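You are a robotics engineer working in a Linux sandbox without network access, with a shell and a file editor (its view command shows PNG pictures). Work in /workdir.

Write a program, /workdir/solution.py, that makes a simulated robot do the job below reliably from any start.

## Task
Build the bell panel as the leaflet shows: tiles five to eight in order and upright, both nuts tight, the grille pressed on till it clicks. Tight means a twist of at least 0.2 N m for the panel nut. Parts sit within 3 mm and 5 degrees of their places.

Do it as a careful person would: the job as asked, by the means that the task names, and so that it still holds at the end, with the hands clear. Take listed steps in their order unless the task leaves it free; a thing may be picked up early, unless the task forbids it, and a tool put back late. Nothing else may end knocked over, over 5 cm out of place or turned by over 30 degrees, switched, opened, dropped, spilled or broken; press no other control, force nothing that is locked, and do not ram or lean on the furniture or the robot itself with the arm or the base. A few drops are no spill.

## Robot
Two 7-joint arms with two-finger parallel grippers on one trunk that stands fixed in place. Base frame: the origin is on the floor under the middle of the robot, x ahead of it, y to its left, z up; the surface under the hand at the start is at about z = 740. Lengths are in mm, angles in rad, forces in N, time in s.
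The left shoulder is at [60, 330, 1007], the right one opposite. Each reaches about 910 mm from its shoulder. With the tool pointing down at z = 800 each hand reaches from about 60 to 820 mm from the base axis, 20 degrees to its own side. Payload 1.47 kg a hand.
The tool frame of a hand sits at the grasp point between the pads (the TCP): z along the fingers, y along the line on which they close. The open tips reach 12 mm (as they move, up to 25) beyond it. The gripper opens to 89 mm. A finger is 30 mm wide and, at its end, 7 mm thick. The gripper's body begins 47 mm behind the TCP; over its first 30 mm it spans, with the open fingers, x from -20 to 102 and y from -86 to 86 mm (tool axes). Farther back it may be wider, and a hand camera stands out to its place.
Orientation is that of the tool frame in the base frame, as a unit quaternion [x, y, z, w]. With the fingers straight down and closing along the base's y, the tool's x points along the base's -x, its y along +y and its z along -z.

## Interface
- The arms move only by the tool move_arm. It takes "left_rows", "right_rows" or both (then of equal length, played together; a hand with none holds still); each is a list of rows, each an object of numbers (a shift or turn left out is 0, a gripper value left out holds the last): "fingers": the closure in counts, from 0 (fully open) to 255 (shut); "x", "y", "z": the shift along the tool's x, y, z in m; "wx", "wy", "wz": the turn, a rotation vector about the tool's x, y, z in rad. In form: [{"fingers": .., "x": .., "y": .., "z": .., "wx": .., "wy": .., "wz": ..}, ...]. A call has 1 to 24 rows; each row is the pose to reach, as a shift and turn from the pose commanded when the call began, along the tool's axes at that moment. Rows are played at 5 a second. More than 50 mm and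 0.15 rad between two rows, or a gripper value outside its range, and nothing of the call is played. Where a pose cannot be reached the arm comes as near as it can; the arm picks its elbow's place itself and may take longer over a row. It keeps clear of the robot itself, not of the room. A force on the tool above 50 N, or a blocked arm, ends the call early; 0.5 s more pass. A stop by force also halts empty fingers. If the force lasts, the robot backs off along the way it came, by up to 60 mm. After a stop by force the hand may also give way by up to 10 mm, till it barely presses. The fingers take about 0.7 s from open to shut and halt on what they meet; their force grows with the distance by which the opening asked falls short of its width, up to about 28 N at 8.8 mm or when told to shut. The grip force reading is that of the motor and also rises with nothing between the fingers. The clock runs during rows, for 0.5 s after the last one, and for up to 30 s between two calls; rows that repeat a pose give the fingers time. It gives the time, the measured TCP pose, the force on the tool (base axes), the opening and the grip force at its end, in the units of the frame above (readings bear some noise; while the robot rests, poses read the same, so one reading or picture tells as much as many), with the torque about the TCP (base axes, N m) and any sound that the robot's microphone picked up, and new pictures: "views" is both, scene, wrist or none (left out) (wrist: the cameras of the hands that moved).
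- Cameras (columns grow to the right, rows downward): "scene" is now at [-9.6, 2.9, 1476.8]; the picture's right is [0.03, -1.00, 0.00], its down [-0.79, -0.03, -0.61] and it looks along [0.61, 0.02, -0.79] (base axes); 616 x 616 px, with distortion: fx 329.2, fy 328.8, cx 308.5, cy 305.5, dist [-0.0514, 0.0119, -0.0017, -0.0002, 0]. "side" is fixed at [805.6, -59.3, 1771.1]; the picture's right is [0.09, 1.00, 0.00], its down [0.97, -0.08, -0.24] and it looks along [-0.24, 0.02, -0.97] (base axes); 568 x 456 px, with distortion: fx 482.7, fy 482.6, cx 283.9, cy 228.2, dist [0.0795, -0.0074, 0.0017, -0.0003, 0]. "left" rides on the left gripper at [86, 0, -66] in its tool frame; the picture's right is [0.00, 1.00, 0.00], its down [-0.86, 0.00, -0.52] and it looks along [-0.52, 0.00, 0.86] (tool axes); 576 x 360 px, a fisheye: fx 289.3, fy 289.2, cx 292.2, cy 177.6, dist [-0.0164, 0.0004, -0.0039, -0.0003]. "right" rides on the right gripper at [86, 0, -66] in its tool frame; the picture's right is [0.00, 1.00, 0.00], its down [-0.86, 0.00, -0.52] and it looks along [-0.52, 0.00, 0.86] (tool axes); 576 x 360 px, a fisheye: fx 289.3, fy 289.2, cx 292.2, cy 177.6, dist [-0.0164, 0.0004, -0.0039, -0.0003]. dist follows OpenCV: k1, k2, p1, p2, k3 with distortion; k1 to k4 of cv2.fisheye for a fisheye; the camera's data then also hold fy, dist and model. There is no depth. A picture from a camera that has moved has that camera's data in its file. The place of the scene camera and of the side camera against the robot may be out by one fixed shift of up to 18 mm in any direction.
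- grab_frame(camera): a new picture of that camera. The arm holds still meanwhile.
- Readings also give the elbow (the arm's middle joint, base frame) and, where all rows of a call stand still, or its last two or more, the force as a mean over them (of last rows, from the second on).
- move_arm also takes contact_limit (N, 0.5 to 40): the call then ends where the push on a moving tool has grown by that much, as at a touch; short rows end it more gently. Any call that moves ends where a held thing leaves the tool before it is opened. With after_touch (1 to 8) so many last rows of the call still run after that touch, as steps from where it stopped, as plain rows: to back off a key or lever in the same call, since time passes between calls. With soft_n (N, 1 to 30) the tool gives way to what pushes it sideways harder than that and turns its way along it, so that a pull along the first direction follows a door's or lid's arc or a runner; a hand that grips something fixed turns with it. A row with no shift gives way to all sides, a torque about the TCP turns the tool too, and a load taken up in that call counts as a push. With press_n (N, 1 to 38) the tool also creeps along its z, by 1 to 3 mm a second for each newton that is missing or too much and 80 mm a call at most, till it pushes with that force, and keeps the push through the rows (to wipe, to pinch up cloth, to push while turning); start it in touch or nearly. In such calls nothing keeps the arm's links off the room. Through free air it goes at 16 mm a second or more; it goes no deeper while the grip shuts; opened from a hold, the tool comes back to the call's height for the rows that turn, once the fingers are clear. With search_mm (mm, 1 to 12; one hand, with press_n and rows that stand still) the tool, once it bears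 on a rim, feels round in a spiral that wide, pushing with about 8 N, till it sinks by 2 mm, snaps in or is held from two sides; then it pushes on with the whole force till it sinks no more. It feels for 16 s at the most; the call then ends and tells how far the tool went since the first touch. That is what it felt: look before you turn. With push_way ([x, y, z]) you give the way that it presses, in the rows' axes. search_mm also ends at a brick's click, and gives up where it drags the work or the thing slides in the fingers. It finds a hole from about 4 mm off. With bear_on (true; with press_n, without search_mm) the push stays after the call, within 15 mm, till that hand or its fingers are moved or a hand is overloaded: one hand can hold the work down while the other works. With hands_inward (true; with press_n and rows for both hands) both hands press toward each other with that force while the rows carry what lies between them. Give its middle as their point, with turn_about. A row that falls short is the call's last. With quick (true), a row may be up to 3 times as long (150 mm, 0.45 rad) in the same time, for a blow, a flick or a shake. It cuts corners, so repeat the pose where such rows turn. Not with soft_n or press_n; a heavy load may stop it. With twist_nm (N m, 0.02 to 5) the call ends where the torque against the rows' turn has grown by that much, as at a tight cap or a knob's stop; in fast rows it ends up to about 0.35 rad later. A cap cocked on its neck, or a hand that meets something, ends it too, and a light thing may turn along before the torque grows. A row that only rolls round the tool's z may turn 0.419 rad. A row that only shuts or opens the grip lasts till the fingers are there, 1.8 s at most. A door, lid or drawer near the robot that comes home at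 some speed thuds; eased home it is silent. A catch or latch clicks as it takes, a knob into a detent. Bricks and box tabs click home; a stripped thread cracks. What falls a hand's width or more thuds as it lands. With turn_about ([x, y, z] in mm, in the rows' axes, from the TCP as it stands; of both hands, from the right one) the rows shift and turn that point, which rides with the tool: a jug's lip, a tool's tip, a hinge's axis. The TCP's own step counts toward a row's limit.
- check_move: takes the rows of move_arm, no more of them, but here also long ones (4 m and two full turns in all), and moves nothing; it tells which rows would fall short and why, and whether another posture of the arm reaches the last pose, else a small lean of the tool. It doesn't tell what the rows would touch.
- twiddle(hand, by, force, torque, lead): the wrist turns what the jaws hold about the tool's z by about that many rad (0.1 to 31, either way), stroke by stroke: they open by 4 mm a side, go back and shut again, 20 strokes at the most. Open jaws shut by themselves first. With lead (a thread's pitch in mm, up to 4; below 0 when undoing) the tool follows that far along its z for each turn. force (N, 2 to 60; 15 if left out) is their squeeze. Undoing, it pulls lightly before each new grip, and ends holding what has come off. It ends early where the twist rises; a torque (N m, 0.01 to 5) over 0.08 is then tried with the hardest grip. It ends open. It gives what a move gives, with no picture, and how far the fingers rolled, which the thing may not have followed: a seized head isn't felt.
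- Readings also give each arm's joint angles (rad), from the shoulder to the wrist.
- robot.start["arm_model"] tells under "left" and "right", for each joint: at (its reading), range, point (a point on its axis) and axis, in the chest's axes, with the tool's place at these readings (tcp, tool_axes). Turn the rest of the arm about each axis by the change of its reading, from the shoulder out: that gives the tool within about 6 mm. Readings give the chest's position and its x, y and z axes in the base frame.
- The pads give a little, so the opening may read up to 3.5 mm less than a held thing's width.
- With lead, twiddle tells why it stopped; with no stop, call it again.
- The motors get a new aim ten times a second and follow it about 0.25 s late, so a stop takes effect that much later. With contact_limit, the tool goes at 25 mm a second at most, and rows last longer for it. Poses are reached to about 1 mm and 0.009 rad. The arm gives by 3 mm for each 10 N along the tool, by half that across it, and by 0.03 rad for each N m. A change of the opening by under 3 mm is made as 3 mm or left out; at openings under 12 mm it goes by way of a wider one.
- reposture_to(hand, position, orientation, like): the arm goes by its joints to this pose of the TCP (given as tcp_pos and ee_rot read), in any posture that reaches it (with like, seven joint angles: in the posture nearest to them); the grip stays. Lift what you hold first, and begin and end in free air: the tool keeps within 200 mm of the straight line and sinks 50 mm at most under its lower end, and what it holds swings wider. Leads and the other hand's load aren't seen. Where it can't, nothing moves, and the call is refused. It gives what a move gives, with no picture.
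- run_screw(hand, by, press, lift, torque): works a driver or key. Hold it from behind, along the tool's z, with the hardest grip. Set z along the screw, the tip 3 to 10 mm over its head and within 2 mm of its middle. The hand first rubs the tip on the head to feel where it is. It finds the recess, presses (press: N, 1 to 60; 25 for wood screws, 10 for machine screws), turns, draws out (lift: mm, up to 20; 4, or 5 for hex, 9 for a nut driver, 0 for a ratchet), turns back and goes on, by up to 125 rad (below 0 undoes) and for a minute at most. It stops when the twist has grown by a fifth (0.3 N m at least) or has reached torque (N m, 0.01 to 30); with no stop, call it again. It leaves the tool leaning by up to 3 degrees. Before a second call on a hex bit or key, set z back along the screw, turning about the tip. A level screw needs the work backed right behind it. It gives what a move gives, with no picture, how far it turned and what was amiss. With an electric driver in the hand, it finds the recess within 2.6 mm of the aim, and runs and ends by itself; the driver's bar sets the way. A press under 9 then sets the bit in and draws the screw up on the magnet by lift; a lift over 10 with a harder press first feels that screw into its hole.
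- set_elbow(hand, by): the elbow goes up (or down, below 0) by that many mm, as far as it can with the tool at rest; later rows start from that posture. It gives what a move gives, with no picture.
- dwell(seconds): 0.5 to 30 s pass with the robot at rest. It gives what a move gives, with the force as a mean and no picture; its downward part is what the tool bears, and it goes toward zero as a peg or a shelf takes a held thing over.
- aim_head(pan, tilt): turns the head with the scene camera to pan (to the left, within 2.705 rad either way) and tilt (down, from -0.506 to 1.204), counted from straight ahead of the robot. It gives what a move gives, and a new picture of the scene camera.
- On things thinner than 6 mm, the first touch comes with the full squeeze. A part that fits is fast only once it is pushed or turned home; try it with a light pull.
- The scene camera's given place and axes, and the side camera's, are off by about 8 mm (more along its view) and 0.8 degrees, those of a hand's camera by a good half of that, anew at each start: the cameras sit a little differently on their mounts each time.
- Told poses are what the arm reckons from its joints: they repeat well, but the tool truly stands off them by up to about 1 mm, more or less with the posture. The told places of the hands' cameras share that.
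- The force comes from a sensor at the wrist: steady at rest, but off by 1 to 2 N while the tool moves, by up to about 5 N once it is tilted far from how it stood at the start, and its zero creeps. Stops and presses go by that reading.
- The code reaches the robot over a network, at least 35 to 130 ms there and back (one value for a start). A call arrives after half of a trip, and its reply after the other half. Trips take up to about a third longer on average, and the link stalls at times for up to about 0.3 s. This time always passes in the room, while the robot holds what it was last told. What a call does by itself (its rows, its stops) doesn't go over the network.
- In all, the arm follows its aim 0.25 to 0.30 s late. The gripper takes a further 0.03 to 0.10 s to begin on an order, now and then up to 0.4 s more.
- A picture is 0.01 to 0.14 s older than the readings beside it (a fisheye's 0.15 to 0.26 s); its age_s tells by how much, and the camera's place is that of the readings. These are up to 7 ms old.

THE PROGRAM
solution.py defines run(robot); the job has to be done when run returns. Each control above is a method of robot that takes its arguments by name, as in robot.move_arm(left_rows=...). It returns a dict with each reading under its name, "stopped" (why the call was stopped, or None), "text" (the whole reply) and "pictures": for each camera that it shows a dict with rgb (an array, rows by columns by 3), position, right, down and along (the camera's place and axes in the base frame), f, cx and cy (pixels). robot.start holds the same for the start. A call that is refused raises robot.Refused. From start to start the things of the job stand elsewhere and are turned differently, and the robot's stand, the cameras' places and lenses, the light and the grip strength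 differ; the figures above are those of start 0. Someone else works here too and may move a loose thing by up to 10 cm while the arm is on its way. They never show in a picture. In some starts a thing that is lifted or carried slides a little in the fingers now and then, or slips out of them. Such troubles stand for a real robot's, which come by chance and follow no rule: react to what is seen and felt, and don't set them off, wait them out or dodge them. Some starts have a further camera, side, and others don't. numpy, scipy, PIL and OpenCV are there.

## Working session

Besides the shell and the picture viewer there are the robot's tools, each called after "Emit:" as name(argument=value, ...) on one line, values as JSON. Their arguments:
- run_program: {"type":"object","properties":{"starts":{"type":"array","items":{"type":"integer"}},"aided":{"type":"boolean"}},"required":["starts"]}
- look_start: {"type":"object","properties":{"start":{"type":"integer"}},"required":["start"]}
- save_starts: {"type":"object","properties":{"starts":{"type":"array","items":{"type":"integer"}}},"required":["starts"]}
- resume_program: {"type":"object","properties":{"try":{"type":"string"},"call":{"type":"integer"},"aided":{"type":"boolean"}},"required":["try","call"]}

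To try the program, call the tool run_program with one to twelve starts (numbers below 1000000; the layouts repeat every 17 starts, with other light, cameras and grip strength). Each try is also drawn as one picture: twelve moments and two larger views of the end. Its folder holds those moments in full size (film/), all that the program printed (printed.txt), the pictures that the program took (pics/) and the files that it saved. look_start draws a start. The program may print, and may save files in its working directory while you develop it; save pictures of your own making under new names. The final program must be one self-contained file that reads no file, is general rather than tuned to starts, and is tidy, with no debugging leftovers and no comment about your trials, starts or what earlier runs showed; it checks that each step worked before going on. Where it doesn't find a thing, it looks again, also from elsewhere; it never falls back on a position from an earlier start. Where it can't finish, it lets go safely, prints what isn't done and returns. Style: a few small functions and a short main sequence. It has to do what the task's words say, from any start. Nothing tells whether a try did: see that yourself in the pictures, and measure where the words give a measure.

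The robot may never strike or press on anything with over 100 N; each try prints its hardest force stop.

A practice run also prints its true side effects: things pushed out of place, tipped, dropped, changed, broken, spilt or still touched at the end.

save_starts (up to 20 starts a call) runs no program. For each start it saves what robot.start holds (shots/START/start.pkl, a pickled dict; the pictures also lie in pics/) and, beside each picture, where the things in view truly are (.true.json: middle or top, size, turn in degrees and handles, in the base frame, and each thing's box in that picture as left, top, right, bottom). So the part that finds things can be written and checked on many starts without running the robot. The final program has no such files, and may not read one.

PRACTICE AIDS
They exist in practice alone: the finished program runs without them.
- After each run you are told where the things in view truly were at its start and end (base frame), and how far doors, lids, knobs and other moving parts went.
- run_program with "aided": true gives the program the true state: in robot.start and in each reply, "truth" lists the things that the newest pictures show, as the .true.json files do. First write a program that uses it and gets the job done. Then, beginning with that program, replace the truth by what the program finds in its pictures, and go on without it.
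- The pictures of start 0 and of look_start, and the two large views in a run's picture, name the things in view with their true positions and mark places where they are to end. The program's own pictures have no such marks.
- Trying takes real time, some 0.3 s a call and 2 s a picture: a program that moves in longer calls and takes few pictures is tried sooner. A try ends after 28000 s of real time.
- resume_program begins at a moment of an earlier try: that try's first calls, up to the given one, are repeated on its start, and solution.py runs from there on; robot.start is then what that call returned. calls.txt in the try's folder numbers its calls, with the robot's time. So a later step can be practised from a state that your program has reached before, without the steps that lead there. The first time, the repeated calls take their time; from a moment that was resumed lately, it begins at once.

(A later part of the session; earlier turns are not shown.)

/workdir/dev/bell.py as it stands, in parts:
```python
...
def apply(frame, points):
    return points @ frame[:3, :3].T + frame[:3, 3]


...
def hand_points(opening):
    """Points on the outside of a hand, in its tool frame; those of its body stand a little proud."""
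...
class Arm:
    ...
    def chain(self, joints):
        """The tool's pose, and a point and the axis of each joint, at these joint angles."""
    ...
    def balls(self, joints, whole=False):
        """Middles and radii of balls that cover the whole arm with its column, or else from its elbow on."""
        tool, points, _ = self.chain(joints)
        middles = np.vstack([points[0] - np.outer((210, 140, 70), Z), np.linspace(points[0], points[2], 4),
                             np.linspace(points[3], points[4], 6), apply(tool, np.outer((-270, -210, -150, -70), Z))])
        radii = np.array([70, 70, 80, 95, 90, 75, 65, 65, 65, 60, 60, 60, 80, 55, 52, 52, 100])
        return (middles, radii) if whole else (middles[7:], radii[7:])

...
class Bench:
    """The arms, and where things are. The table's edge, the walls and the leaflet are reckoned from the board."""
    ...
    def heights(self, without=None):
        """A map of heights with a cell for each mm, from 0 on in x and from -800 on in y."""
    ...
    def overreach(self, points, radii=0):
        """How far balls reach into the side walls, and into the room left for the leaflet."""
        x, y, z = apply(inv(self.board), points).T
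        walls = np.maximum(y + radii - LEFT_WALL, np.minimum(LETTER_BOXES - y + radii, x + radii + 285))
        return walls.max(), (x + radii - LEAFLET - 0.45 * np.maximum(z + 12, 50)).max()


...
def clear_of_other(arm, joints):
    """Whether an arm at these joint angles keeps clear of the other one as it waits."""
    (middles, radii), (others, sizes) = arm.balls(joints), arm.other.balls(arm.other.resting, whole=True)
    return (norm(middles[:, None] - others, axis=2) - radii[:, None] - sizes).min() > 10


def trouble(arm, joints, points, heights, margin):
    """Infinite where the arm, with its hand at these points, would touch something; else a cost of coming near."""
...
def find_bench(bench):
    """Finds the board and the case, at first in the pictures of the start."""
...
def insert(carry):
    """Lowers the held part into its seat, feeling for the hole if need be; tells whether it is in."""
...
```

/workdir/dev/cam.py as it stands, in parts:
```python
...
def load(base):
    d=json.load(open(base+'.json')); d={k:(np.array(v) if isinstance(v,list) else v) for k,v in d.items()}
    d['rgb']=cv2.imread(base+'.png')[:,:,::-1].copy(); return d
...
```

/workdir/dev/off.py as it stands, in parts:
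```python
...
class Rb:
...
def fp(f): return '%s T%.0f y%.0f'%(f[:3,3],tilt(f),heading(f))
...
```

Emit:
run_program(starts=[68,70,73,76,79,84])

```text
start 68: the program ran to its end; ended at 1265 s after 480 calls; force stops 0; side effects: none; picture: runs/020_start68/film.png
truly, at the start (base frame, mm): door speaker middle [629.0, -231.0, 763.0], turned 46.0 degrees; panel lamp middle [634.0, -379.0, 752.0], turned 165.0 degrees; flat five tile middle [383.0, 343.0, 763.0], turned 142.0 degrees; bell button middle [526.0, 277.0, 765.0], turned -151.0 degrees; flat six tile middle [497.0, 212.0, 763.0], turned 34.0 degrees; bell button middle [458.0, 303.0, 765.0], turned -175.0 degrees; flat seven tile middle [672.0, -8.0, 763.0], turned 57.0 degrees; bell button middle [427.0, 382.0, 750.0], turned 178.0 degrees; flat eight tile middle [446.0, 166.0, 763.0], turned 83.0 degrees; bell button middle [646.0, 239.0, 765.0], turned 13.0 degrees; bell face plate middle [435.0, 0.0, 768.0], turned -90.0 degrees; panel nut middle [428.0, -250.0, 758.0], turned 131.0 degrees; panel nut middle [481.0, -343.0, 758.0], turned -72.0 degrees; speaker grille middle [519.0, -206.0, 758.0], turned 178.0 degrees; letter flap of flat 8 middle [392.0, -596.0, 1040.0], turned to -0.0 degrees (shut 0.0, open 80.0); letter box door of flat 8 middle [392.0, -596.0, 1007.0], turned to 0.0 degrees (shut 0.0, open 88.0)
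truly, at the end (base frame, mm): door speaker middle [578.0, 0.0, 775.0], turned 46.0 degrees; panel lamp middle [621.0, 0.0, 775.0], turned 90.0 degrees; flat five tile middle [604.0, 90.0, 775.0], turned -90.0 degrees; bell button middle [562.0, 52.0, 777.0], turned -150.0 degrees; flat six tile middle [604.0, 51.0, 775.0], turned -90.0 degrees; bell button middle [562.0, -52.0, 777.0], turned -179.0 degrees; flat seven tile middle [604.0, -52.0, 775.0], turned -90.0 degrees; bell button middle [563.0, -90.0, 777.0], turned -164.0 degrees; flat eight tile middle [605.0, -90.0, 775.0], turned -91.0 degrees; bell button middle [562.0, 90.0, 777.0], turned 11.0 degrees; bell face plate middle [584.0, 0.0, 784.0], turned -90.0 degrees; panel nut middle [584.0, 122.0, 786.0], turned 117.0 degrees; panel nut middle [585.0, -122.0, 786.0], turned -88.0 degrees; speaker grille middle [578.0, 0.0, 790.0], turned 178.0 degrees; letter box door of flat 8 middle [392.0, -596.0, 1007.0], turned to 0.0 degrees (shut 0.0, open 88.0); letter box lock of flat 8 middle [292.0, -610.0, 990.0], turned to 0.0 degrees (shut 0.0, open 90.0)
truly, parts that move: letter flap of flat 8 turns from 0 (shut) to 80 (open) degrees: -0 at the start, -0 to -0 on the way, -0 at the end; letter box door of flat 8 turns from 0 (shut) to 88 (open) degrees: 0 at the start, 0 to 0 on the way, 0 at the end; letter box lock of flat 7 turns from 0 (shut) to 90 (open) degrees: 0 at the start, 0 to 0 on the way, 0 at the end; letter box door of flat 7 turns from 0 (shut) to 88 (open) degrees: 0 at the start, 0 to 0 on the way, 0 at the end; letter box lock of flat 8 turns from 0 (shut) to 90 (open) degrees: 0 at the start, 0 to 0 on the way, 0 at the end
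The bell panel is built.

start 70: the program ran to its end; ended at 1442 s after 551 calls; force stops 0; side effects: none; picture: runs/020_start70/film.png
truly, at the start (base frame, mm): door speaker middle [652.0, -132.0, 758.0], turned 79.0 degrees; panel lamp middle [576.0, -195.0, 763.0], turned -56.0 degrees; flat five tile middle [319.0, 526.0, 753.0], turned -124.0 degrees; bell button middle [490.0, 419.0, 765.0], turned 33.0 degrees; flat six tile middle [672.0, 491.0, 753.0], turned -20.0 degrees; bell button middle [606.0, 381.0, 765.0], turned -9.0 degrees; flat seven tile middle [582.0, 336.0, 763.0], turned 134.0 degrees; bell button middle [516.0, 462.0, 765.0], turned 51.0 degrees; flat eight tile middle [614.0, 242.0, 763.0], turned -85.0 degrees; bell button middle [343.0, 352.0, 765.0], turned 119.0 degrees; bell face plate middle [385.0, 150.0, 768.0], turned -90.0 degrees; panel nut middle [466.0, -135.0, 758.0], turned -80.0 degrees; panel nut middle [438.0, -197.0, 758.0], turned 95.0 degrees; speaker grille middle [324.0, -168.0, 758.0], turned -103.0 degrees; bell panel case middle [535.0, 150.0, 774.0], turned -90.0 degrees; brown work board middle [480.0, 150.0, 750.0], turned -90.0 degrees
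truly, at the end (base frame, mm): door speaker middle [528.0, 150.0, 775.0], turned 52.0 degrees; panel lamp middle [570.0, 151.0, 775.0], turned -90.0 degrees; flat five tile middle [554.0, 240.0, 775.0], turned -90.0 degrees; bell button middle [511.0, 202.0, 777.0], turned 29.0 degrees; flat six tile middle [554.0, 202.0, 775.0], turned -90.0 degrees; bell button middle [512.0, 240.0, 777.0], turned -7.0 degrees; flat seven tile middle [555.0, 98.0, 775.0], turned -90.0 degrees; bell button middle [513.0, 60.0, 777.0], turned 58.0 degrees; flat eight tile middle [555.0, 61.0, 775.0], turned -90.0 degrees; bell button middle [513.0, 98.0, 777.0], turned 125.0 degrees; bell face plate middle [535.0, 150.0, 784.0], turned -90.0 degrees; panel nut middle [533.0, 272.0, 786.0], turned -79.0 degrees; panel nut middle [535.0, 28.0, 786.0], turned 76.0 degrees; speaker grille middle [529.0, 150.0, 790.0], turned -99.0 degrees; letter box door of flat 8 middle [342.0, -446.0, 1007.0], turned to 0.0 degrees (shut 0.0, open 88.0); letter flap of flat 8 middle [342.0, -446.0, 1040.0], turned to -0.0 degrees (shut 0.0, open 80.0)
truly, parts that move: letter box door of flat 7 turns from 0 (shut) to 88 (open) degrees: 0 at the start, 0 to 0 on the way, 0 at the end; letter flap of flat 7 turns from 0 (shut) to 80 (open) degrees: -0 at the start, -0 to -0 on the way, -0 at the end; letter box door of flat 8 turns from 0 (shut) to 88 (open) degrees: 0 at the start, 0 to 0 on the way, 0 at the end; letter box lock of flat 7 turns from 0 (shut) to 90 (open) degrees: 0 at the start, 0 to 0 on the way, 0 at the end; letter flap of flat 8 turns from 0 (shut) to 80 (open) degrees: -0 at the start, -0 to -0 on the way, -0 at the end
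The bell panel is built.

start 73: the program ran to its end; ended at 1499 s after 594 calls; force stops 0; side effects: none; picture: runs/020_start73/film.png
truly, at the start (base frame, mm): door speaker middle [749.0, -246.0, 759.0], turned 19.0 degrees; panel lamp middle [635.0, -318.0, 752.0], turned -175.0 degrees; flat five tile middle [486.0, 249.0, 763.0], turned -40.0 degrees; bell button middle [576.0, 396.0, 765.0], turned 22.0 degrees; flat six tile middle [390.0, 294.0, 750.0], turned 66.0 degrees; bell button middle [644.0, 399.0, 765.0], turned -180.0 degrees; flat seven tile middle [512.0, 381.0, 763.0], turned 82.0 degrees; bell button middle [556.0, 246.0, 765.0], turned 64.0 degrees; flat eight tile middle [731.0, -64.0, 763.0], turned -75.0 degrees; bell button middle [693.0, 336.0, 765.0], turned -96.0 degrees; bell face plate middle [485.0, 50.0, 768.0], turned -90.0 degrees; panel nut middle [733.0, -122.0, 758.0], turned 166.0 degrees; panel nut middle [410.0, -287.0, 749.0], turned -110.0 degrees; speaker grille middle [490.0, -217.0, 758.0], turned -61.0 degrees; brown work board middle [580.0, 50.0, 750.0], turned -90.0 degrees; bell panel case middle [635.0, 50.0, 774.0], turned -90.0 degrees
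truly, at the end (base frame, mm): door speaker middle [629.0, 50.0, 775.0], turned -25.0 degrees; panel lamp middle [670.0, 50.0, 775.0], turned -90.0 degrees; flat five tile middle [655.0, 140.0, 775.0], turned -90.0 degrees; bell button middle [613.0, -2.0, 777.0], turned 23.0 degrees; flat six tile middle [655.0, 102.0, 775.0], turned -90.0 degrees; bell button middle [613.0, -40.0, 777.0], turned -177.0 degrees; flat seven tile middle [655.0, -2.0, 775.0], turned -90.0 degrees; bell button middle [613.0, 140.0, 777.0], turned 67.0 degrees; flat eight tile middle [655.0, -40.0, 775.0], turned -90.0 degrees; bell button middle [612.0, 102.0, 777.0], turned -102.0 degrees; bell face plate middle [636.0, 50.0, 784.0], turned -90.0 degrees; panel nut middle [635.0, 172.0, 786.0], turned 150.0 degrees; panel nut middle [635.0, -72.0, 786.0], turned -118.0 degrees; speaker grille middle [630.0, 50.0, 790.0], turned -60.0 degrees; letter box lock of flat 8 middle [342.0, -560.0, 990.0], turned to 0.0 degrees (shut 0.0, open 90.0); letter box door of flat 8 middle [442.0, -546.0, 1007.0], turned to 0.0 degrees (shut 0.0, open 88.0)
truly, parts that move: letter box door of flat 8 turns from 0 (shut) to 88 (open) degrees: 0 at the start, 0 to 0 on the way, 0 at the end; letter box lock of flat 7 turns from 0 (shut) to 90 (open) degrees: 0 at the start, 0 to 0 on the way, 0 at the end; letter flap of flat 8 turns from 0 (shut) to 80 (open) degrees: -0 at the start, -0 to -0 on the way, -0 at the end; letter box door of flat 7 turns from 0 (shut) to 88 (open) degrees: 0 at the start, 0 to 0 on the way, 0 at the end; letter box lock of flat 8 turns from 0 (shut) to 90 (open) degrees: 0 at the start, 0 to 0 on the way, 0 at the end
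The bell panel is built.

start 76: the program ran to its end; ended at 14 s after 6 calls; force stops 0; side effects: none; picture: runs/020_start76/film.png
truly, at the start (base frame, mm): door speaker middle [427.0, -187.0, 763.0], turned -163.0 degrees; panel lamp middle [620.0, -324.0, 746.0], turned 140.0 degrees; flat five tile middle [677.0, 431.0, 753.0], turned -85.0 degrees; bell button middle [583.0, 347.0, 765.0], turned -122.0 degrees; flat six tile middle [651.0, 321.0, 763.0], turned -40.0 degrees; bell button middle [708.0, -26.0, 765.0], turned 176.0 degrees; flat seven tile middle [764.0, 54.0, 753.0], turned -68.0 degrees; bell button middle [717.0, 301.0, 765.0], turned 41.0 degrees; flat eight tile middle [611.0, 267.0, 763.0], turned 28.0 degrees; bell button middle [532.0, 306.0, 765.0], turned -119.0 degrees; bell face plate middle [485.0, 50.0, 768.0], turned -90.0 degrees; panel nut middle [551.0, -128.0, 758.0], turned 117.0 degrees; panel nut middle [614.0, -183.0, 758.0], turned -75.0 degrees; speaker grille middle [750.0, -158.0, 755.0], turned 110.0 degrees; brown work board middle [580.0, 50.0, 750.0], turned -90.0 degrees; bell panel case middle [635.0, 50.0, 774.0], turned -90.0 degrees
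truly, at the end (base frame, mm): door speaker middle [427.0, -187.0, 763.0], turned -163.0 degrees; panel lamp middle [620.0, -324.0, 746.0], turned 140.0 degrees; flat five tile middle [677.0, 431.0, 753.0], turned -85.0 degrees; bell button middle [583.0, 347.0, 765.0], turned -122.0 degrees; flat six tile middle [651.0, 321.0, 763.0], turned -40.0 degrees; bell button middle [708.0, -26.0, 765.0], turned 176.0 degrees; flat seven tile middle [764.0, 54.0, 753.0], turned -68.0 degrees; bell button middle [717.0, 301.0, 765.0], turned 41.0 degrees; flat eight tile middle [611.0, 267.0, 763.0], turned 28.0 degrees; bell button middle [532.0, 306.0, 765.0], turned -119.0 degrees; bell face plate middle [485.0, 50.0, 768.0], turned -90.0 degrees; panel nut middle [551.0, -128.0, 758.0], turned 117.0 degrees; panel nut middle [614.0, -183.0, 758.0], turned -75.0 degrees; speaker grille middle [750.0, -158.0, 755.0], turned 110.0 degrees; letter box lock of flat 8 middle [342.0, -560.0, 990.0], turned to 0.0 degrees (shut 0.0, open 90.0); letter box door of flat 8 middle [442.0, -546.0, 1007.0], turned to 0.0 degrees (shut 0.0, open 88.0)
truly, parts that move: letter box door of flat 8 turns from 0 (shut) to 88 (open) degrees: 0 at the start, 0 to 0 on the way, 0 at the end; letter box lock of flat 7 turns from 0 (shut) to 90 (open) degrees: 0 at the start, 0 to 0 on the way, 0 at the end; letter box lock of flat 8 turns from 0 (shut) to 90 (open) degrees: 0 at the start, 0 to 0 on the way, 0 at the end
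Stopped: the bench cannot be looked over
Not fitted: speaker, lamp, tile 5, tile 6, tile 7, tile 8, button, button, button, button, plate, nut, nut, grille

start 79: the program ran to its end; ended at 1583 s after 543 calls; force stops 0; side effects: none; picture: runs/020_start79/film.png
truly, at the start (base frame, mm): door speaker middle [686.0, -233.0, 763.0], turned 40.0 degrees; panel lamp middle [553.0, -320.0, 746.0], turned 49.0 degrees; flat five tile middle [596.0, 229.0, 763.0], turned 105.0 degrees; bell button middle [495.0, 366.0, 765.0], turned -15.0 degrees; flat six tile middle [679.0, 191.0, 763.0], turned -93.0 degrees; bell button middle [687.0, 64.0, 765.0], turned 148.0 degrees; flat seven tile middle [380.0, 362.0, 763.0], turned -156.0 degrees; bell button middle [675.0, 348.0, 765.0], turned 30.0 degrees; flat eight tile middle [442.0, 265.0, 763.0], turned 43.0 degrees; bell button middle [595.0, 295.0, 765.0], turned 98.0 degrees; bell face plate middle [435.0, 50.0, 768.0], turned -90.0 degrees; panel nut middle [680.0, -24.0, 758.0], turned -74.0 degrees; panel nut middle [422.0, -165.0, 758.0], turned -1.0 degrees; speaker grille middle [361.0, -246.0, 755.0], turned 101.0 degrees; brown work board middle [530.0, 50.0, 750.0], turned -90.0 degrees; bell panel case middle [585.0, 50.0, 774.0], turned -90.0 degrees
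truly, at the end (base frame, mm): door speaker middle [579.0, 50.0, 775.0], turned 42.0 degrees; panel lamp middle [621.0, 50.0, 775.0], turned -90.0 degrees; flat five tile middle [605.0, 139.0, 775.0], turned -90.0 degrees; bell button middle [563.0, -40.0, 777.0], turned -16.0 degrees; flat six tile middle [605.0, 101.0, 775.0], turned -90.0 degrees; bell button middle [563.0, 140.0, 777.0], turned 155.0 degrees; flat seven tile middle [605.0, -2.0, 775.0], turned -90.0 degrees; bell button middle [563.0, -2.0, 777.0], turned 32.0 degrees; flat eight tile middle [605.0, -40.0, 775.0], turned -90.0 degrees; bell button middle [563.0, 101.0, 777.0], turned 96.0 degrees; bell face plate middle [584.0, 49.0, 784.0], turned -90.0 degrees; panel nut middle [585.0, 172.0, 786.0], turned -90.0 degrees; panel nut middle [584.0, -72.0, 786.0], turned -16.0 degrees; speaker grille middle [578.0, 49.0, 790.0], turned 103.0 degrees; letter box door of flat 8 middle [392.0, -546.0, 1007.0], turned to 0.0 degrees (shut 0.0, open 88.0); letter flap of flat 8 middle [392.0, -546.0, 1040.0], turned to -0.0 degrees (shut 0.0, open 80.0)
truly, parts that move: letter box door of flat 8 turns from 0 (shut) to 88 (open) degrees: 0 at the start, 0 to 0 on the way, 0 at the end; letter box door of flat 6 turns from 0 (shut) to 88 (open) degrees: 0 at the start, 0 to 0 on the way, 0 at the end; letter flap of flat 8 turns from 0 (shut) to 80 (open) degrees: -0 at the start, -0 to -0 on the way, -0 at the end; letter box lock of flat 7 turns from 0 (shut) to 90 (open) degrees: 0 at the start, 0 to 0 on the way, 0 at the end; letter box door of flat 7 turns from 0 (shut) to 88 (open) degrees: 0 at the start, 0 to 0 on the way, 0 at the end
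The bell panel is built.

start 84: the program ran to its end; ended at 1437 s after 506 calls; force stops 0; side effects: none; picture: runs/020_start84/film.png
truly, at the start (base frame, mm): door speaker middle [499.0, -290.0, 763.0], turned 177.0 degrees; panel lamp middle [654.0, -254.0, 763.0], turned 163.0 degrees; flat five tile middle [621.0, 331.0, 763.0], turned -113.0 degrees; bell button middle [604.0, 270.0, 765.0], turned -165.0 degrees; flat six tile middle [498.0, 303.0, 763.0], turned -67.0 degrees; bell button middle [410.0, 336.0, 753.0], turned 106.0 degrees; flat seven tile middle [453.0, 238.0, 763.0], turned 104.0 degrees; bell button middle [448.0, 174.0, 765.0], turned -13.0 degrees; flat eight tile middle [533.0, 170.0, 763.0], turned -55.0 degrees; bell button middle [708.0, 144.0, 765.0], turned -176.0 degrees; bell face plate middle [485.0, 0.0, 768.0], turned -90.0 degrees; panel nut middle [574.0, -198.0, 758.0], turned -25.0 degrees; panel nut middle [446.0, -221.0, 758.0], turned -26.0 degrees; speaker grille middle [743.0, -293.0, 757.0], turned -172.0 degrees; brown work board middle [580.0, 0.0, 750.0], turned -90.0 degrees; bell panel case middle [635.0, 0.0, 774.0], turned -90.0 degrees
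truly, at the end (base frame, mm): door speaker middle [629.0, -1.0, 775.0], turned -177.0 degrees; panel lamp middle [671.0, 0.0, 775.0], turned 90.0 degrees; flat five tile middle [655.0, 89.0, 775.0], turned -90.0 degrees; bell button middle [613.0, -52.0, 777.0], turned -148.0 degrees; flat six tile middle [655.0, 52.0, 775.0], turned -91.0 degrees; bell button middle [613.0, -90.0, 777.0], turned 109.0 degrees; flat seven tile middle [655.0, -52.0, 775.0], turned -90.0 degrees; bell button middle [613.0, 52.0, 777.0], turned -13.0 degrees; flat eight tile middle [655.0, -90.0, 775.0], turned -91.0 degrees; bell button middle [613.0, 90.0, 777.0], turned -171.0 degrees; bell face plate middle [634.0, 0.0, 784.0], turned -90.0 degrees; panel nut middle [635.0, 122.0, 786.0], turned -46.0 degrees; panel nut middle [635.0, -122.0, 786.0], turned -36.0 degrees; speaker grille middle [628.0, 0.0, 790.0], turned 160.0 degrees; letter box lock of flat 8 middle [342.0, -610.0, 990.0], turned to 0.0 degrees (shut 0.0, open 90.0); letter box door of flat 8 middle [442.0, -596.0, 1007.0], turned to 0.0 degrees (shut 0.0, open 88.0)
truly, parts that move: letter box door of flat 8 turns from 0 (shut) to 88 (open) degrees: 0 at the start, 0 to 0 on the way, 0 at the end; letter flap of flat 8 turns from 0 (shut) to 80 (open) degrees: -0 at the start, -0 to -0 on the way, -0 at the end; letter box lock of flat 7 turns from 0 (shut) to 90 (open) degrees: 0 at the start, 0 to 0 on the way, 0 at the end; letter box door of flat 6 turns from 0 (shut) to 88 (open) degrees: 0 at the start, 0 to 0 on the way, 0 at the end; letter box door of flat 7 turns from 0 (shut) to 88 (open) degrees: 0 at the start, 0 to 0 on the way, 0 at the end; letter box lock of flat 8 turns from 0 (shut) to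 90 (open) degrees: 0 at the start, 0 to 0 on the way, 0 at the end
The bell panel is built.
```

```bash
cd /workdir && cat runs/020_start76/calls.txt | cut -c1-400; ls runs/020_start76 runs/020_start76/pics; cat dev/off.py
```

```text
1 2.5 s reposture_to
2 3.9 s move_arm
3 5.3 s move_arm
4 6.8 s move_arm
5 7.8 s move_arm
6 13.8 s reposture_to
runs/020_start76:
calls.txt
film
film.png
pics
printed.txt
solution.py

runs/020_start76/pics:
000_left.json
000_left.png
000_right.json
000_right.png
000_scene.json
000_scene.png
000_side.json
000_side.png
"""Offline replay helpers."""
import os; os.environ['OMP_NUM_THREADS']=os.environ['OPENBLAS_NUM_THREADS']='1'
import sys,pickle,time,glob; sys.path.insert(0,'/workdir/dev')
import bell as b
from bell import *
cv2.setNumThreads(1)
np.set_printoptions(precision=1,suppress=True,linewidth=200)
KIND={'door speaker':'speaker','panel lamp':'lamp','flat five tile':'5','flat six tile':'6','flat seven tile':'7','flat eight tile':'8','bell button':'button','panel nut':'nut','speaker grille':'grille','bell face plate':'plate','bell panel case':'case','brown work board':'board'}
class Rb:
    class Refused(Exception): pass
def worker(run,state='00'):
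    Rb.start=pickle.load(open('/workdir/shots/0/start.pkl','rb')); w=Bench(Rb); w.run=run
    d=pickle.load(open(f'/workdir/runs/{run}/state_{state}.pkl','rb')); B=d['bench']
    w.board,w.case,w.plate=B['board'],B['case'],B['plate']; w.loose=[Fit([],k,p) for k,p in B['loose']]; w.fitted=[STEPS[i] for i in B['fitted']]
    for a in w.arms: a.camera.mount,a.camera.white=d['cams'][a.side]; a.case=d.get('cases',{}).get(a.side,B['case'])
    for a in w.arms: a.resting=a.posture(rest_pose(a))
    return w
def views(w,numbers):
    out=[]
    for n in numbers:
        d=pickle.load(open(f'/workdir/runs/{w.run}/views/{n:03d}.pkl','rb')); p=d['pic']; p['rgb']=cv2.imdecode(p['rgb'],1)
        v=View(p,w.arms[d['side']=='right'].camera,d['tool'],d['opening']); v.truth=d['truth']; v.number=n; v.side=d['side']; out.append(v)
    return out
def truth(V):
    T={}
    for v in V:
        for t in v.truth:
            if 'centre' in t: T[t['name'],tuple(np.round(np.array(t['centre'])/4))]=dict(t,kind=KIND[t['name']])
    return list(T.values())
def fp(f): return '%s T%.0f y%.0f'%(f[:3,3],tilt(f),heading(f))
def show(f,T=()):
    s='<%s %s e%.2f p%.2f q%.2f'%(f.kind,fp(f.pose),f.edges,f.paint,f.quality)
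    if T:
        t=min(T,key=lambda t:norm(f.place-t['centre'])); s+=' | %s %s T%d'%(t['kind'],f.place-t['centre'],t['tilt'])
    return s+'>'
def draw(views,items,out,half=None,zoom=2,cols=4,dots=True):
    ims=[]
    for v in views:
        im=cv2.resize(v.picture['rgb'][:,:,::-1],None,fx=zoom,fy=zoom,interpolation=cv2.INTER_CUBIC)
        for k,f in items if dots else []:
            for u in v.edges_of(SHAPES[k],f)[1]: cv2.circle(im,tuple(((u+.5)*zoom-.5).round().astype(int).tolist()),1,(255,0,255),-1)
        if half:
            u=v.project(items[0][1][None,:3,3])[0]*zoom; im=cv2.getRectSubPix(im,(int(2*half*zoom),)*2,tuple(map(float,u)))
        ims.append(im[::-1,::-1])
    while len(ims)%cols: ims.append(ims[0]*0)
    im=np.vstack([np.hstack(ims[i:i+cols]) for i in range(0,len(ims),cols)])
    if out: cv2.imwrite(out,im)
    return im
```

View /workdir/runs/020_start76/film.png

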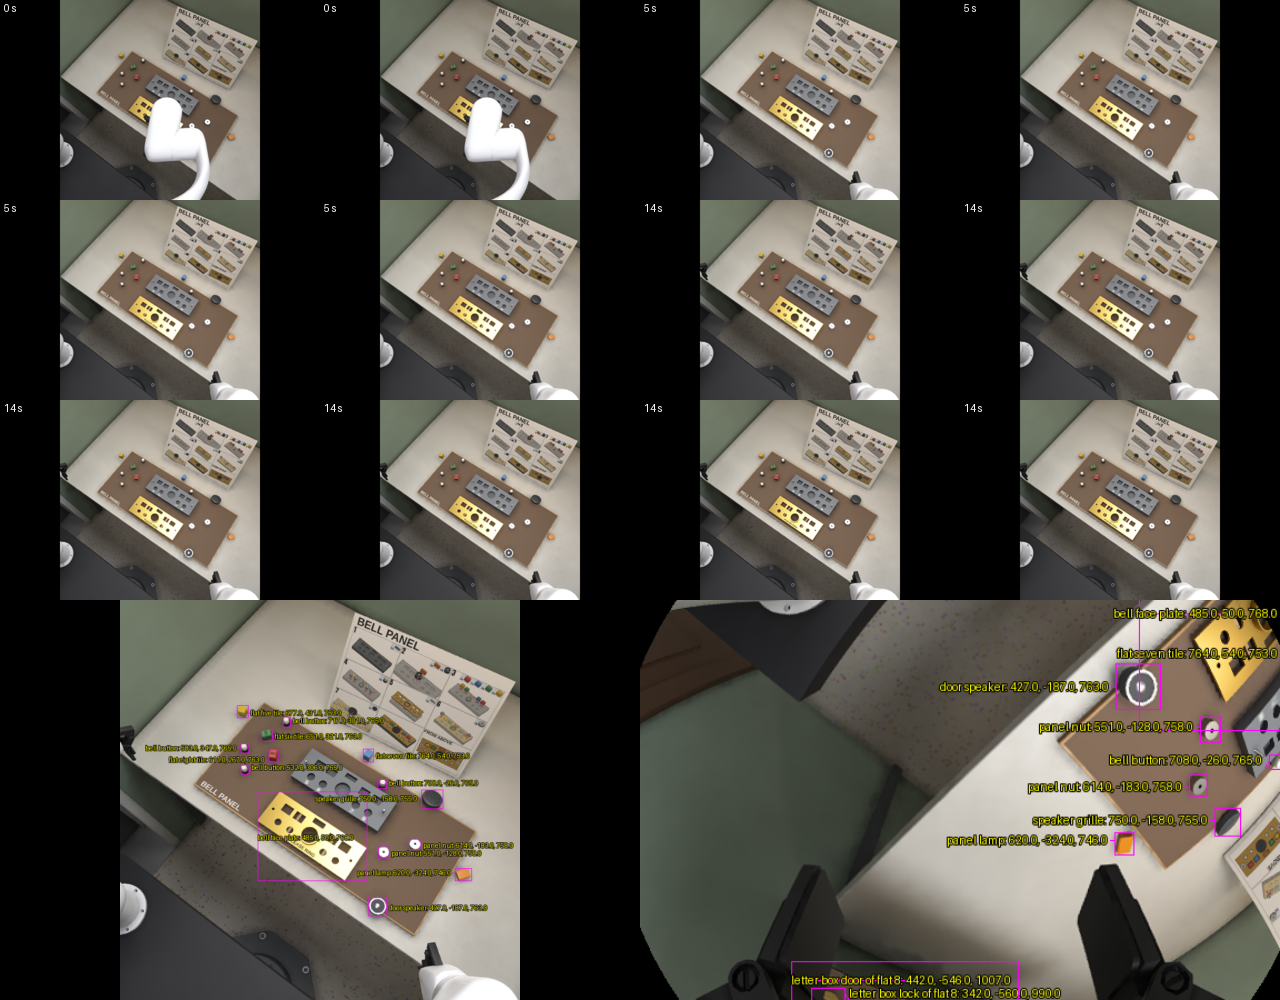

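Emit:
save_starts(starts=[76])

```text
shots/76: start.pkl, pics/000_scene.true.json, pics/000_right.true.json, pics/000_left.true.json, pics/000_side.true.json
```

```bash
cd /workdir && ls shots | tr '\n' ' '; cat dev/boards.py; ls dev
```

```text
0 1 10 11 12 13 14 15 16 2 3 4 5 6 7 76 8 9 B=[(530,0),(480,50),(480,150),(480,-50),(430,-50),(580,50),(530,150),(530,0),(580,50),(480,150),(430,50),(530,50),(430,50),(430,100),(480,-50),(580,100),(580,0)]
__pycache__
bell.py
bell_015.py
bell_018.py
bell_020.py
boards.py
calib_dev.py
cam.py
crops.py
e_close.py
e_rank.py
e_survey.py
ed.py
ev.py
ev2.py
geo.py
harness.py
ink.py
kin.py
lg.sh
mont.py
mot.py
moves.py
off.py
par.sh
parts4.pkl
recal.py
rings.py
shapes_dev.py
stub.py
sum.py
t1.py
t_bench.py
t_mc.py
t_plan.py
vis.py
wrapped.py
```

```bash
cd /workdir && cat > /tmp/s76.py <<'E'
import sys; sys.path.insert(0,'/workdir/dev')
from off import *
for n in sys.argv[1:]:
    Rb.start=pickle.load(open(f'/workdir/shots/{n}/start.pkl','rb')); w=Bench(Rb)
    find_bench(w); print(n,fp(w.board),fp(w.case))
    for a in w.arms:
        print(a.side,fp(a.tool),a.joints,a.resting)
        h=w.heights(); pts=hand_points(89)
        for q in np.linspace(a.joints,a.resting,8):
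            m,r=a.balls(q); P=apply(a.chain(q)[0],pts)
            print('  ',fp(a.chain(q)[0]),trouble(a,q,P,h,6),clear_of_other(a,q),w.overreach(m[:-1],r[:-1]),w.overreach(P))
E
python3 /tmp/s76.py 76
```

```text
76 [576.2  49.6 752. ] T0 y0 [632.5  48.2 776. ] T0 y-89
left [ 250.9  553.3 1105.6] T180 y-180 [-0.8 -0.6 -0.1  2.2 -0.   1.6  2.3] [-0.4 -0.7  0.   2.5 -0.   1.4 -2.4]
   [ 250.4  553.2 1105.3] T180 y-180 inf True (np.float64(0.7931931427574455), np.float64(-707.4730118682743)) (np.float64(33.5008260870178), np.float64(-671.4126828723673))
   [ 263.   538.6 1093.4] T180 y138 inf True (np.float64(-13.815613602875374), np.float64(-689.6475379063594)) (np.float64(30.910970790440274), np.float64(-618.1364459010033))
   [ 274.4  523.2 1081.5] T180 y97 inf True (np.float64(-29.174388892681236), np.float64(-673.0501286104393)) (np.float64(24.378701073126308), np.float64(-587.5299304413422))
   [ 284.4  507.3 1069.4] T180 y55 inf True (np.float64(-45.18616483163373), np.float64(-657.730918247842)) (np.float64(8.377902133082216), np.float64(-568.638248352298))
   [ 293.   490.8 1057.2] T180 y13 0.0 True (np.float64(-61.74897395306846), np.float64(-643.7488777783112)) (np.float64(-25.834789338571227), np.float64(-536.7011316892961))
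   [ 300.2  473.9 1044.9] T180 y-28 0.0 True (np.float64(-78.74266732034033), np.float64(-631.1656740275599)) (np.float64(-45.84256126419041), np.float64(-524.0948285172005))
   [ 305.8  456.8 1032.4] T180 y-70 0.0 True (np.float64(-96.02328187193405), np.float64(-620.0315856917578)) (np.float64(-99.68657118892105), np.float64(-533.2367075584103))
   [ 309.9  439.6 1019.9] T180 y-111 0.0 True (np.float64(-113.42839528226051), np.float64(-610.3705280761469)) (np.float64(-114.59000272660484), np.float64(-524.5825048598867))
right [ 384.8  -74.  1066. ] T180 y180 [ 0.7 -0.2 -0.   2.  -0.   1.4 -2.5] [-0.  -0.8  0.   2.5  0.   1.4 -2.4]
   [ 384.5  -73.6 1066.5] T180 y180 0.07000000000000028 True (np.float64(-162.6509461322533), np.float64(-559.9731132651755)) (np.float64(-359.93414092810303), np.float64(-523.5950106499852))
   [ 387.7 -121.2 1065.9] T180 y173 0.05377263594241111 True (np.float64(-144.46850686160457), np.float64(-556.6704048803631)) (np.float64(-310.2436447463509), np.float64(-514.4087956463281))
   [ 385.1 -166.5 1063.2] T180 y166 0.03754527188482193 True (np.float64(-161.83926631988595), np.float64(-558.3281761774567)) (np.float64(-264.1128275022298), np.float64(-510.4177358127264))
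   [ 377.3 -208.9 1058.4] T180 y160 0.02131790782723275 True (np.float64(-151.13819966285502), np.float64(-564.2586108995963)) (np.float64(-222.25018373055838), np.float64(-511.02692002440085))
   [ 365.  -247.7 1051.7] T180 y153 0.00509054376964313 True (np.float64(-144.96356237475732), np.float64(-573.7013285913929)) (np.float64(-185.19372826868846), np.float64(-515.5663341991439))
   [ 349.2 -282.7 1042.9] T180 y146 0.0 True (np.float64(-144.79480086127717), np.float64(-585.855125623935)) (np.float64(-153.30327494770938), np.float64(-521.8746780794495))
   [ 330.6 -313.6 1032.4] T180 y139 0.0 True (np.float64(-123.77687601608778), np.float64(-599.9100549341769)) (np.float64(-126.75885045873889), np.float64(-529.32673959246))
   [ 310.  -340.4 1020. ] T180 y133 0.0 True (np.float64(-105.22866807521842), np.float64(-615.0786805518418)) (np.float64(-105.56517110973334), np.float64(-538.9430734774375))
```

Emit:
save_starts(starts=[1000,1001,1002,1003,1004,1005,1006,1007,1008,1009,1010,1011,1012,1013,1014,1015,1016,1017,1018,1019])

```text
shots/1000: start.pkl, pics/000_scene.true.json, pics/000_right.true.json, pics/000_left.true.json, pics/000_side.true.json
shots/1001: start.pkl, pics/000_scene.true.json, pics/000_right.true.json, pics/000_left.true.json, pics/000_side.true.json
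shots/1002: start.pkl, pics/000_scene.true.json, pics/000_right.true.json, pics/000_left.true.json, pics/000_side.true.json
shots/1003: start.pkl, pics/000_scene.true.json, pics/000_right.true.json, pics/000_left.true.json, pics/000_side.true.json
shots/1004: start.pkl, pics/000_scene.true.json, pics/000_right.true.json, pics/000_left.true.json
shots/1005: start.pkl, pics/000_scene.true.json, pics/000_right.true.json, pics/000_left.true.json, pics/000_side.true.json
shots/1006: start.pkl, pics/000_scene.true.json, pics/000_right.true.json, pics/000_left.true.json, pics/000_side.true.json
shots/1007: start.pkl, pics/000_scene.true.json, pics/000_right.true.json, pics/000_left.true.json, pics/000_side.true.json
shots/1008: start.pkl, pics/000_scene.true.json, pics/000_right.true.json, pics/000_left.true.json, pics/000_side.true.json
shots/1009: start.pkl, pics/000_scene.true.json, pics/000_right.true.json, pics/000_left.true.json, pics/000_side.true.json
shots/1010: start.pkl, pics/000_scene.true.json, pics/000_right.true.json, pics/000_left.true.json, pics/000_side.true.json
shots/1011: start.pkl, pics/000_scene.true.json, pics/000_right.true.json, pics/000_left.true.json, pics/000_side.true.json
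shots/1012: start.pkl, pics/000_scene.true.json, pics/000_right.true.json, pics/000_left.true.json, pics/000_side.true.json
shots/1013: start.pkl, pics/000_scene.true.json, pics/000_right.true.json, pics/000_left.true.json, pics/000_side.true.json
shots/1014: start.pkl, pics/000_scene.true.json, pics/000_right.true.json, pics/000_left.true.json, pics/000_side.true.json
shots/1015: start.pkl, pics/000_scene.true.json, pics/000_right.true.json, pics/000_left.true.json, pics/000_side.true.json
shots/1016: start.pkl, pics/000_scene.true.json, pics/000_right.true.json, pics/000_left.true.json, pics/000_side.true.json
shots/1017: start.pkl, pics/000_scene.true.json, pics/000_right.true.json, pics/000_left.true.json, pics/000_side.true.json
shots/1018: start.pkl, pics/000_scene.true.json, pics/000_right.true.json, pics/000_left.true.json, pics/000_side.true.json
shots/1019: start.pkl, pics/000_scene.true.json, pics/000_right.true.json, pics/000_left.true.json, pics/000_side.true.json
```

Emit:
save_starts(starts=[1020,1021,1022,1023,1024,1025,1026,1027,1028,1029,1030,1031,1032,1033,1034,1035,1036,1037,1038,1039])

```text
shots/1020: start.pkl, pics/000_scene.true.json, pics/000_right.true.json, pics/000_left.true.json, pics/000_side.true.json
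shots/1021: start.pkl, pics/000_scene.true.json, pics/000_right.true.json, pics/000_left.true.json, pics/000_side.true.json
shots/1022: start.pkl, pics/000_scene.true.json, pics/000_right.true.json, pics/000_left.true.json, pics/000_side.true.json
shots/1023: start.pkl, pics/000_scene.true.json, pics/000_right.true.json, pics/000_left.true.json, pics/000_side.true.json
shots/1024: start.pkl, pics/000_scene.true.json, pics/000_right.true.json, pics/000_left.true.json, pics/000_side.true.json
shots/1025: start.pkl, pics/000_scene.true.json, pics/000_right.true.json, pics/000_left.true.json, pics/000_side.true.json
shots/1026: start.pkl, pics/000_scene.true.json, pics/000_right.true.json, pics/000_left.true.json, pics/000_side.true.json
shots/1027: start.pkl, pics/000_scene.true.json, pics/000_right.true.json, pics/000_left.true.json, pics/000_side.true.json
shots/1028: start.pkl, pics/000_scene.true.json, pics/000_right.true.json, pics/000_left.true.json, pics/000_side.true.json
shots/1029: start.pkl, pics/000_scene.true.json, pics/000_right.true.json, pics/000_left.true.json, pics/000_side.true.json
shots/1030: start.pkl, pics/000_scene.true.json, pics/000_right.true.json, pics/000_left.true.json, pics/000_side.true.json
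shots/1031: start.pkl, pics/000_scene.true.json, pics/000_right.true.json, pics/000_left.true.json, pics/000_side.true.json
shots/1032: start.pkl, pics/000_scene.true.json, pics/000_right.true.json, pics/000_left.true.json, pics/000_side.true.json
shots/1033: start.pkl, pics/000_scene.true.json, pics/000_right.true.json, pics/000_left.true.json, pics/000_side.true.json
shots/1034: start.pkl, pics/000_scene.true.json, pics/000_right.true.json, pics/000_left.true.json, pics/000_side.true.json
shots/1035: start.pkl, pics/000_scene.true.json, pics/000_right.true.json, pics/000_left.true.json, pics/000_side.true.json
shots/1036: start.pkl, pics/000_scene.true.json, pics/000_right.true.json, pics/000_left.true.json, pics/000_side.true.json
shots/1037: start.pkl, pics/000_scene.true.json, pics/000_right.true.json, pics/000_left.true.json, pics/000_side.true.json
shots/1038: start.pkl, pics/000_scene.true.json, pics/000_right.true.json, pics/000_left.true.json, pics/000_side.true.json
shots/1039: start.pkl, pics/000_scene.true.json, pics/000_right.true.json, pics/000_left.true.json, pics/000_side.true.json
```

Emit:
save_starts(starts=[1040,1041,1042,1043,1044,1045,1046,1047,1048,1049,1050,1051,1052,1053,1054,1055,1056,1057,1058,1059])

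```text
shots/1040: start.pkl, pics/000_scene.true.json, pics/000_right.true.json, pics/000_left.true.json, pics/000_side.true.json
shots/1041: start.pkl, pics/000_scene.true.json, pics/000_right.true.json, pics/000_left.true.json, pics/000_side.true.json
shots/1042: start.pkl, pics/000_scene.true.json, pics/000_right.true.json, pics/000_left.true.json, pics/000_side.true.json
shots/1043: start.pkl, pics/000_scene.true.json, pics/000_right.true.json, pics/000_left.true.json, pics/000_side.true.json
shots/1044: start.pkl, pics/000_scene.true.json, pics/000_right.true.json, pics/000_left.true.json, pics/000_side.true.json
shots/1045: start.pkl, pics/000_scene.true.json, pics/000_right.true.json, pics/000_left.true.json, pics/000_side.true.json
shots/1046: start.pkl, pics/000_scene.true.json, pics/000_right.true.json, pics/000_left.true.json, pics/000_side.true.json
shots/1047: start.pkl, pics/000_scene.true.json, pics/000_right.true.json, pics/000_left.true.json, pics/000_side.true.json
shots/1048: start.pkl, pics/000_scene.true.json, pics/000_right.true.json, pics/000_left.true.json, pics/000_side.true.json
shots/1049: start.pkl, pics/000_scene.true.json, pics/000_right.true.json, pics/000_left.true.json, pics/000_side.true.json
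shots/1050: start.pkl, pics/000_scene.true.json, pics/000_right.true.json, pics/000_left.true.json, pics/000_side.true.json
shots/1051: start.pkl, pics/000_scene.true.json, pics/000_right.true.json, pics/000_left.true.json, pics/000_side.true.json
shots/1052: start.pkl, pics/000_scene.true.json, pics/000_right.true.json, pics/000_left.true.json, pics/000_side.true.json
shots/1053: start.pkl, pics/000_scene.true.json, pics/000_right.true.json, pics/000_left.true.json, pics/000_side.true.json
shots/1054: start.pkl, pics/000_scene.true.json, pics/000_right.true.json, pics/000_left.true.json, pics/000_side.true.json
shots/1055: start.pkl, pics/000_scene.true.json, pics/000_right.true.json, pics/000_left.true.json, pics/000_side.true.json
shots/1056: start.pkl, pics/000_scene.true.json, pics/000_right.true.json, pics/000_left.true.json, pics/000_side.true.json
shots/1057: start.pkl, pics/000_scene.true.json, pics/000_right.true.json, pics/000_left.true.json, pics/000_side.true.json
shots/1058: start.pkl, pics/000_scene.true.json, pics/000_right.true.json, pics/000_left.true.json, pics/000_side.true.json
shots/1059: start.pkl, pics/000_scene.true.json, pics/000_right.true.json, pics/000_left.true.json, pics/000_side.true.json
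```

Emit:
save_starts(starts=[1060,1061,1062,1063,1064,1065,1066,1067,1068,1069,1070,1071,1072,1073,1074,1075,1076,1077,1078,1079])

```text
shots/1060: start.pkl, pics/000_scene.true.json, pics/000_right.true.json, pics/000_left.true.json, pics/000_side.true.json
shots/1061: start.pkl, pics/000_scene.true.json, pics/000_right.true.json, pics/000_left.true.json, pics/000_side.true.json
shots/1062: start.pkl, pics/000_scene.true.json, pics/000_right.true.json, pics/000_left.true.json, pics/000_side.true.json
shots/1063: start.pkl, pics/000_scene.true.json, pics/000_right.true.json, pics/000_left.true.json, pics/000_side.true.json
shots/1064: start.pkl, pics/000_scene.true.json, pics/000_right.true.json, pics/000_left.true.json, pics/000_side.true.json
shots/1065: start.pkl, pics/000_scene.true.json, pics/000_right.true.json, pics/000_left.true.json, pics/000_side.true.json
shots/1066: start.pkl, pics/000_scene.true.json, pics/000_right.true.json, pics/000_left.true.json, pics/000_side.true.json
shots/1067: start.pkl, pics/000_scene.true.json, pics/000_right.true.json, pics/000_left.true.json, pics/000_side.true.json
shots/1068: start.pkl, pics/000_scene.true.json, pics/000_right.true.json, pics/000_left.true.json, pics/000_side.true.json
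shots/1069: start.pkl, pics/000_scene.true.json, pics/000_right.true.json, pics/000_left.true.json, pics/000_side.true.json
shots/1070: start.pkl, pics/000_scene.true.json, pics/000_right.true.json, pics/000_left.true.json, pics/000_side.true.json
shots/1071: start.pkl, pics/000_scene.true.json, pics/000_right.true.json, pics/000_left.true.json, pics/000_side.true.json
shots/1072: start.pkl, pics/000_scene.true.json, pics/000_right.true.json, pics/000_left.true.json, pics/000_side.true.json
shots/1073: start.pkl, pics/000_scene.true.json, pics/000_right.true.json, pics/000_left.true.json, pics/000_side.true.json
shots/1074: start.pkl, pics/000_scene.true.json, pics/000_right.true.json, pics/000_left.true.json, pics/000_side.true.json
shots/1075: start.pkl, pics/000_scene.true.json, pics/000_right.true.json, pics/000_left.true.json, pics/000_side.true.json
shots/1076: start.pkl, pics/000_scene.true.json, pics/000_right.true.json, pics/000_left.true.json, pics/000_side.true.json
shots/1077: start.pkl, pics/000_scene.true.json, pics/000_right.true.json, pics/000_left.true.json, pics/000_side.true.json
shots/1078: start.pkl, pics/000_scene.true.json, pics/000_right.true.json, pics/000_left.true.json, pics/000_side.true.json
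shots/1079: start.pkl, pics/000_scene.true.json, pics/000_right.true.json, pics/000_left.true.json, pics/000_side.true.json
```

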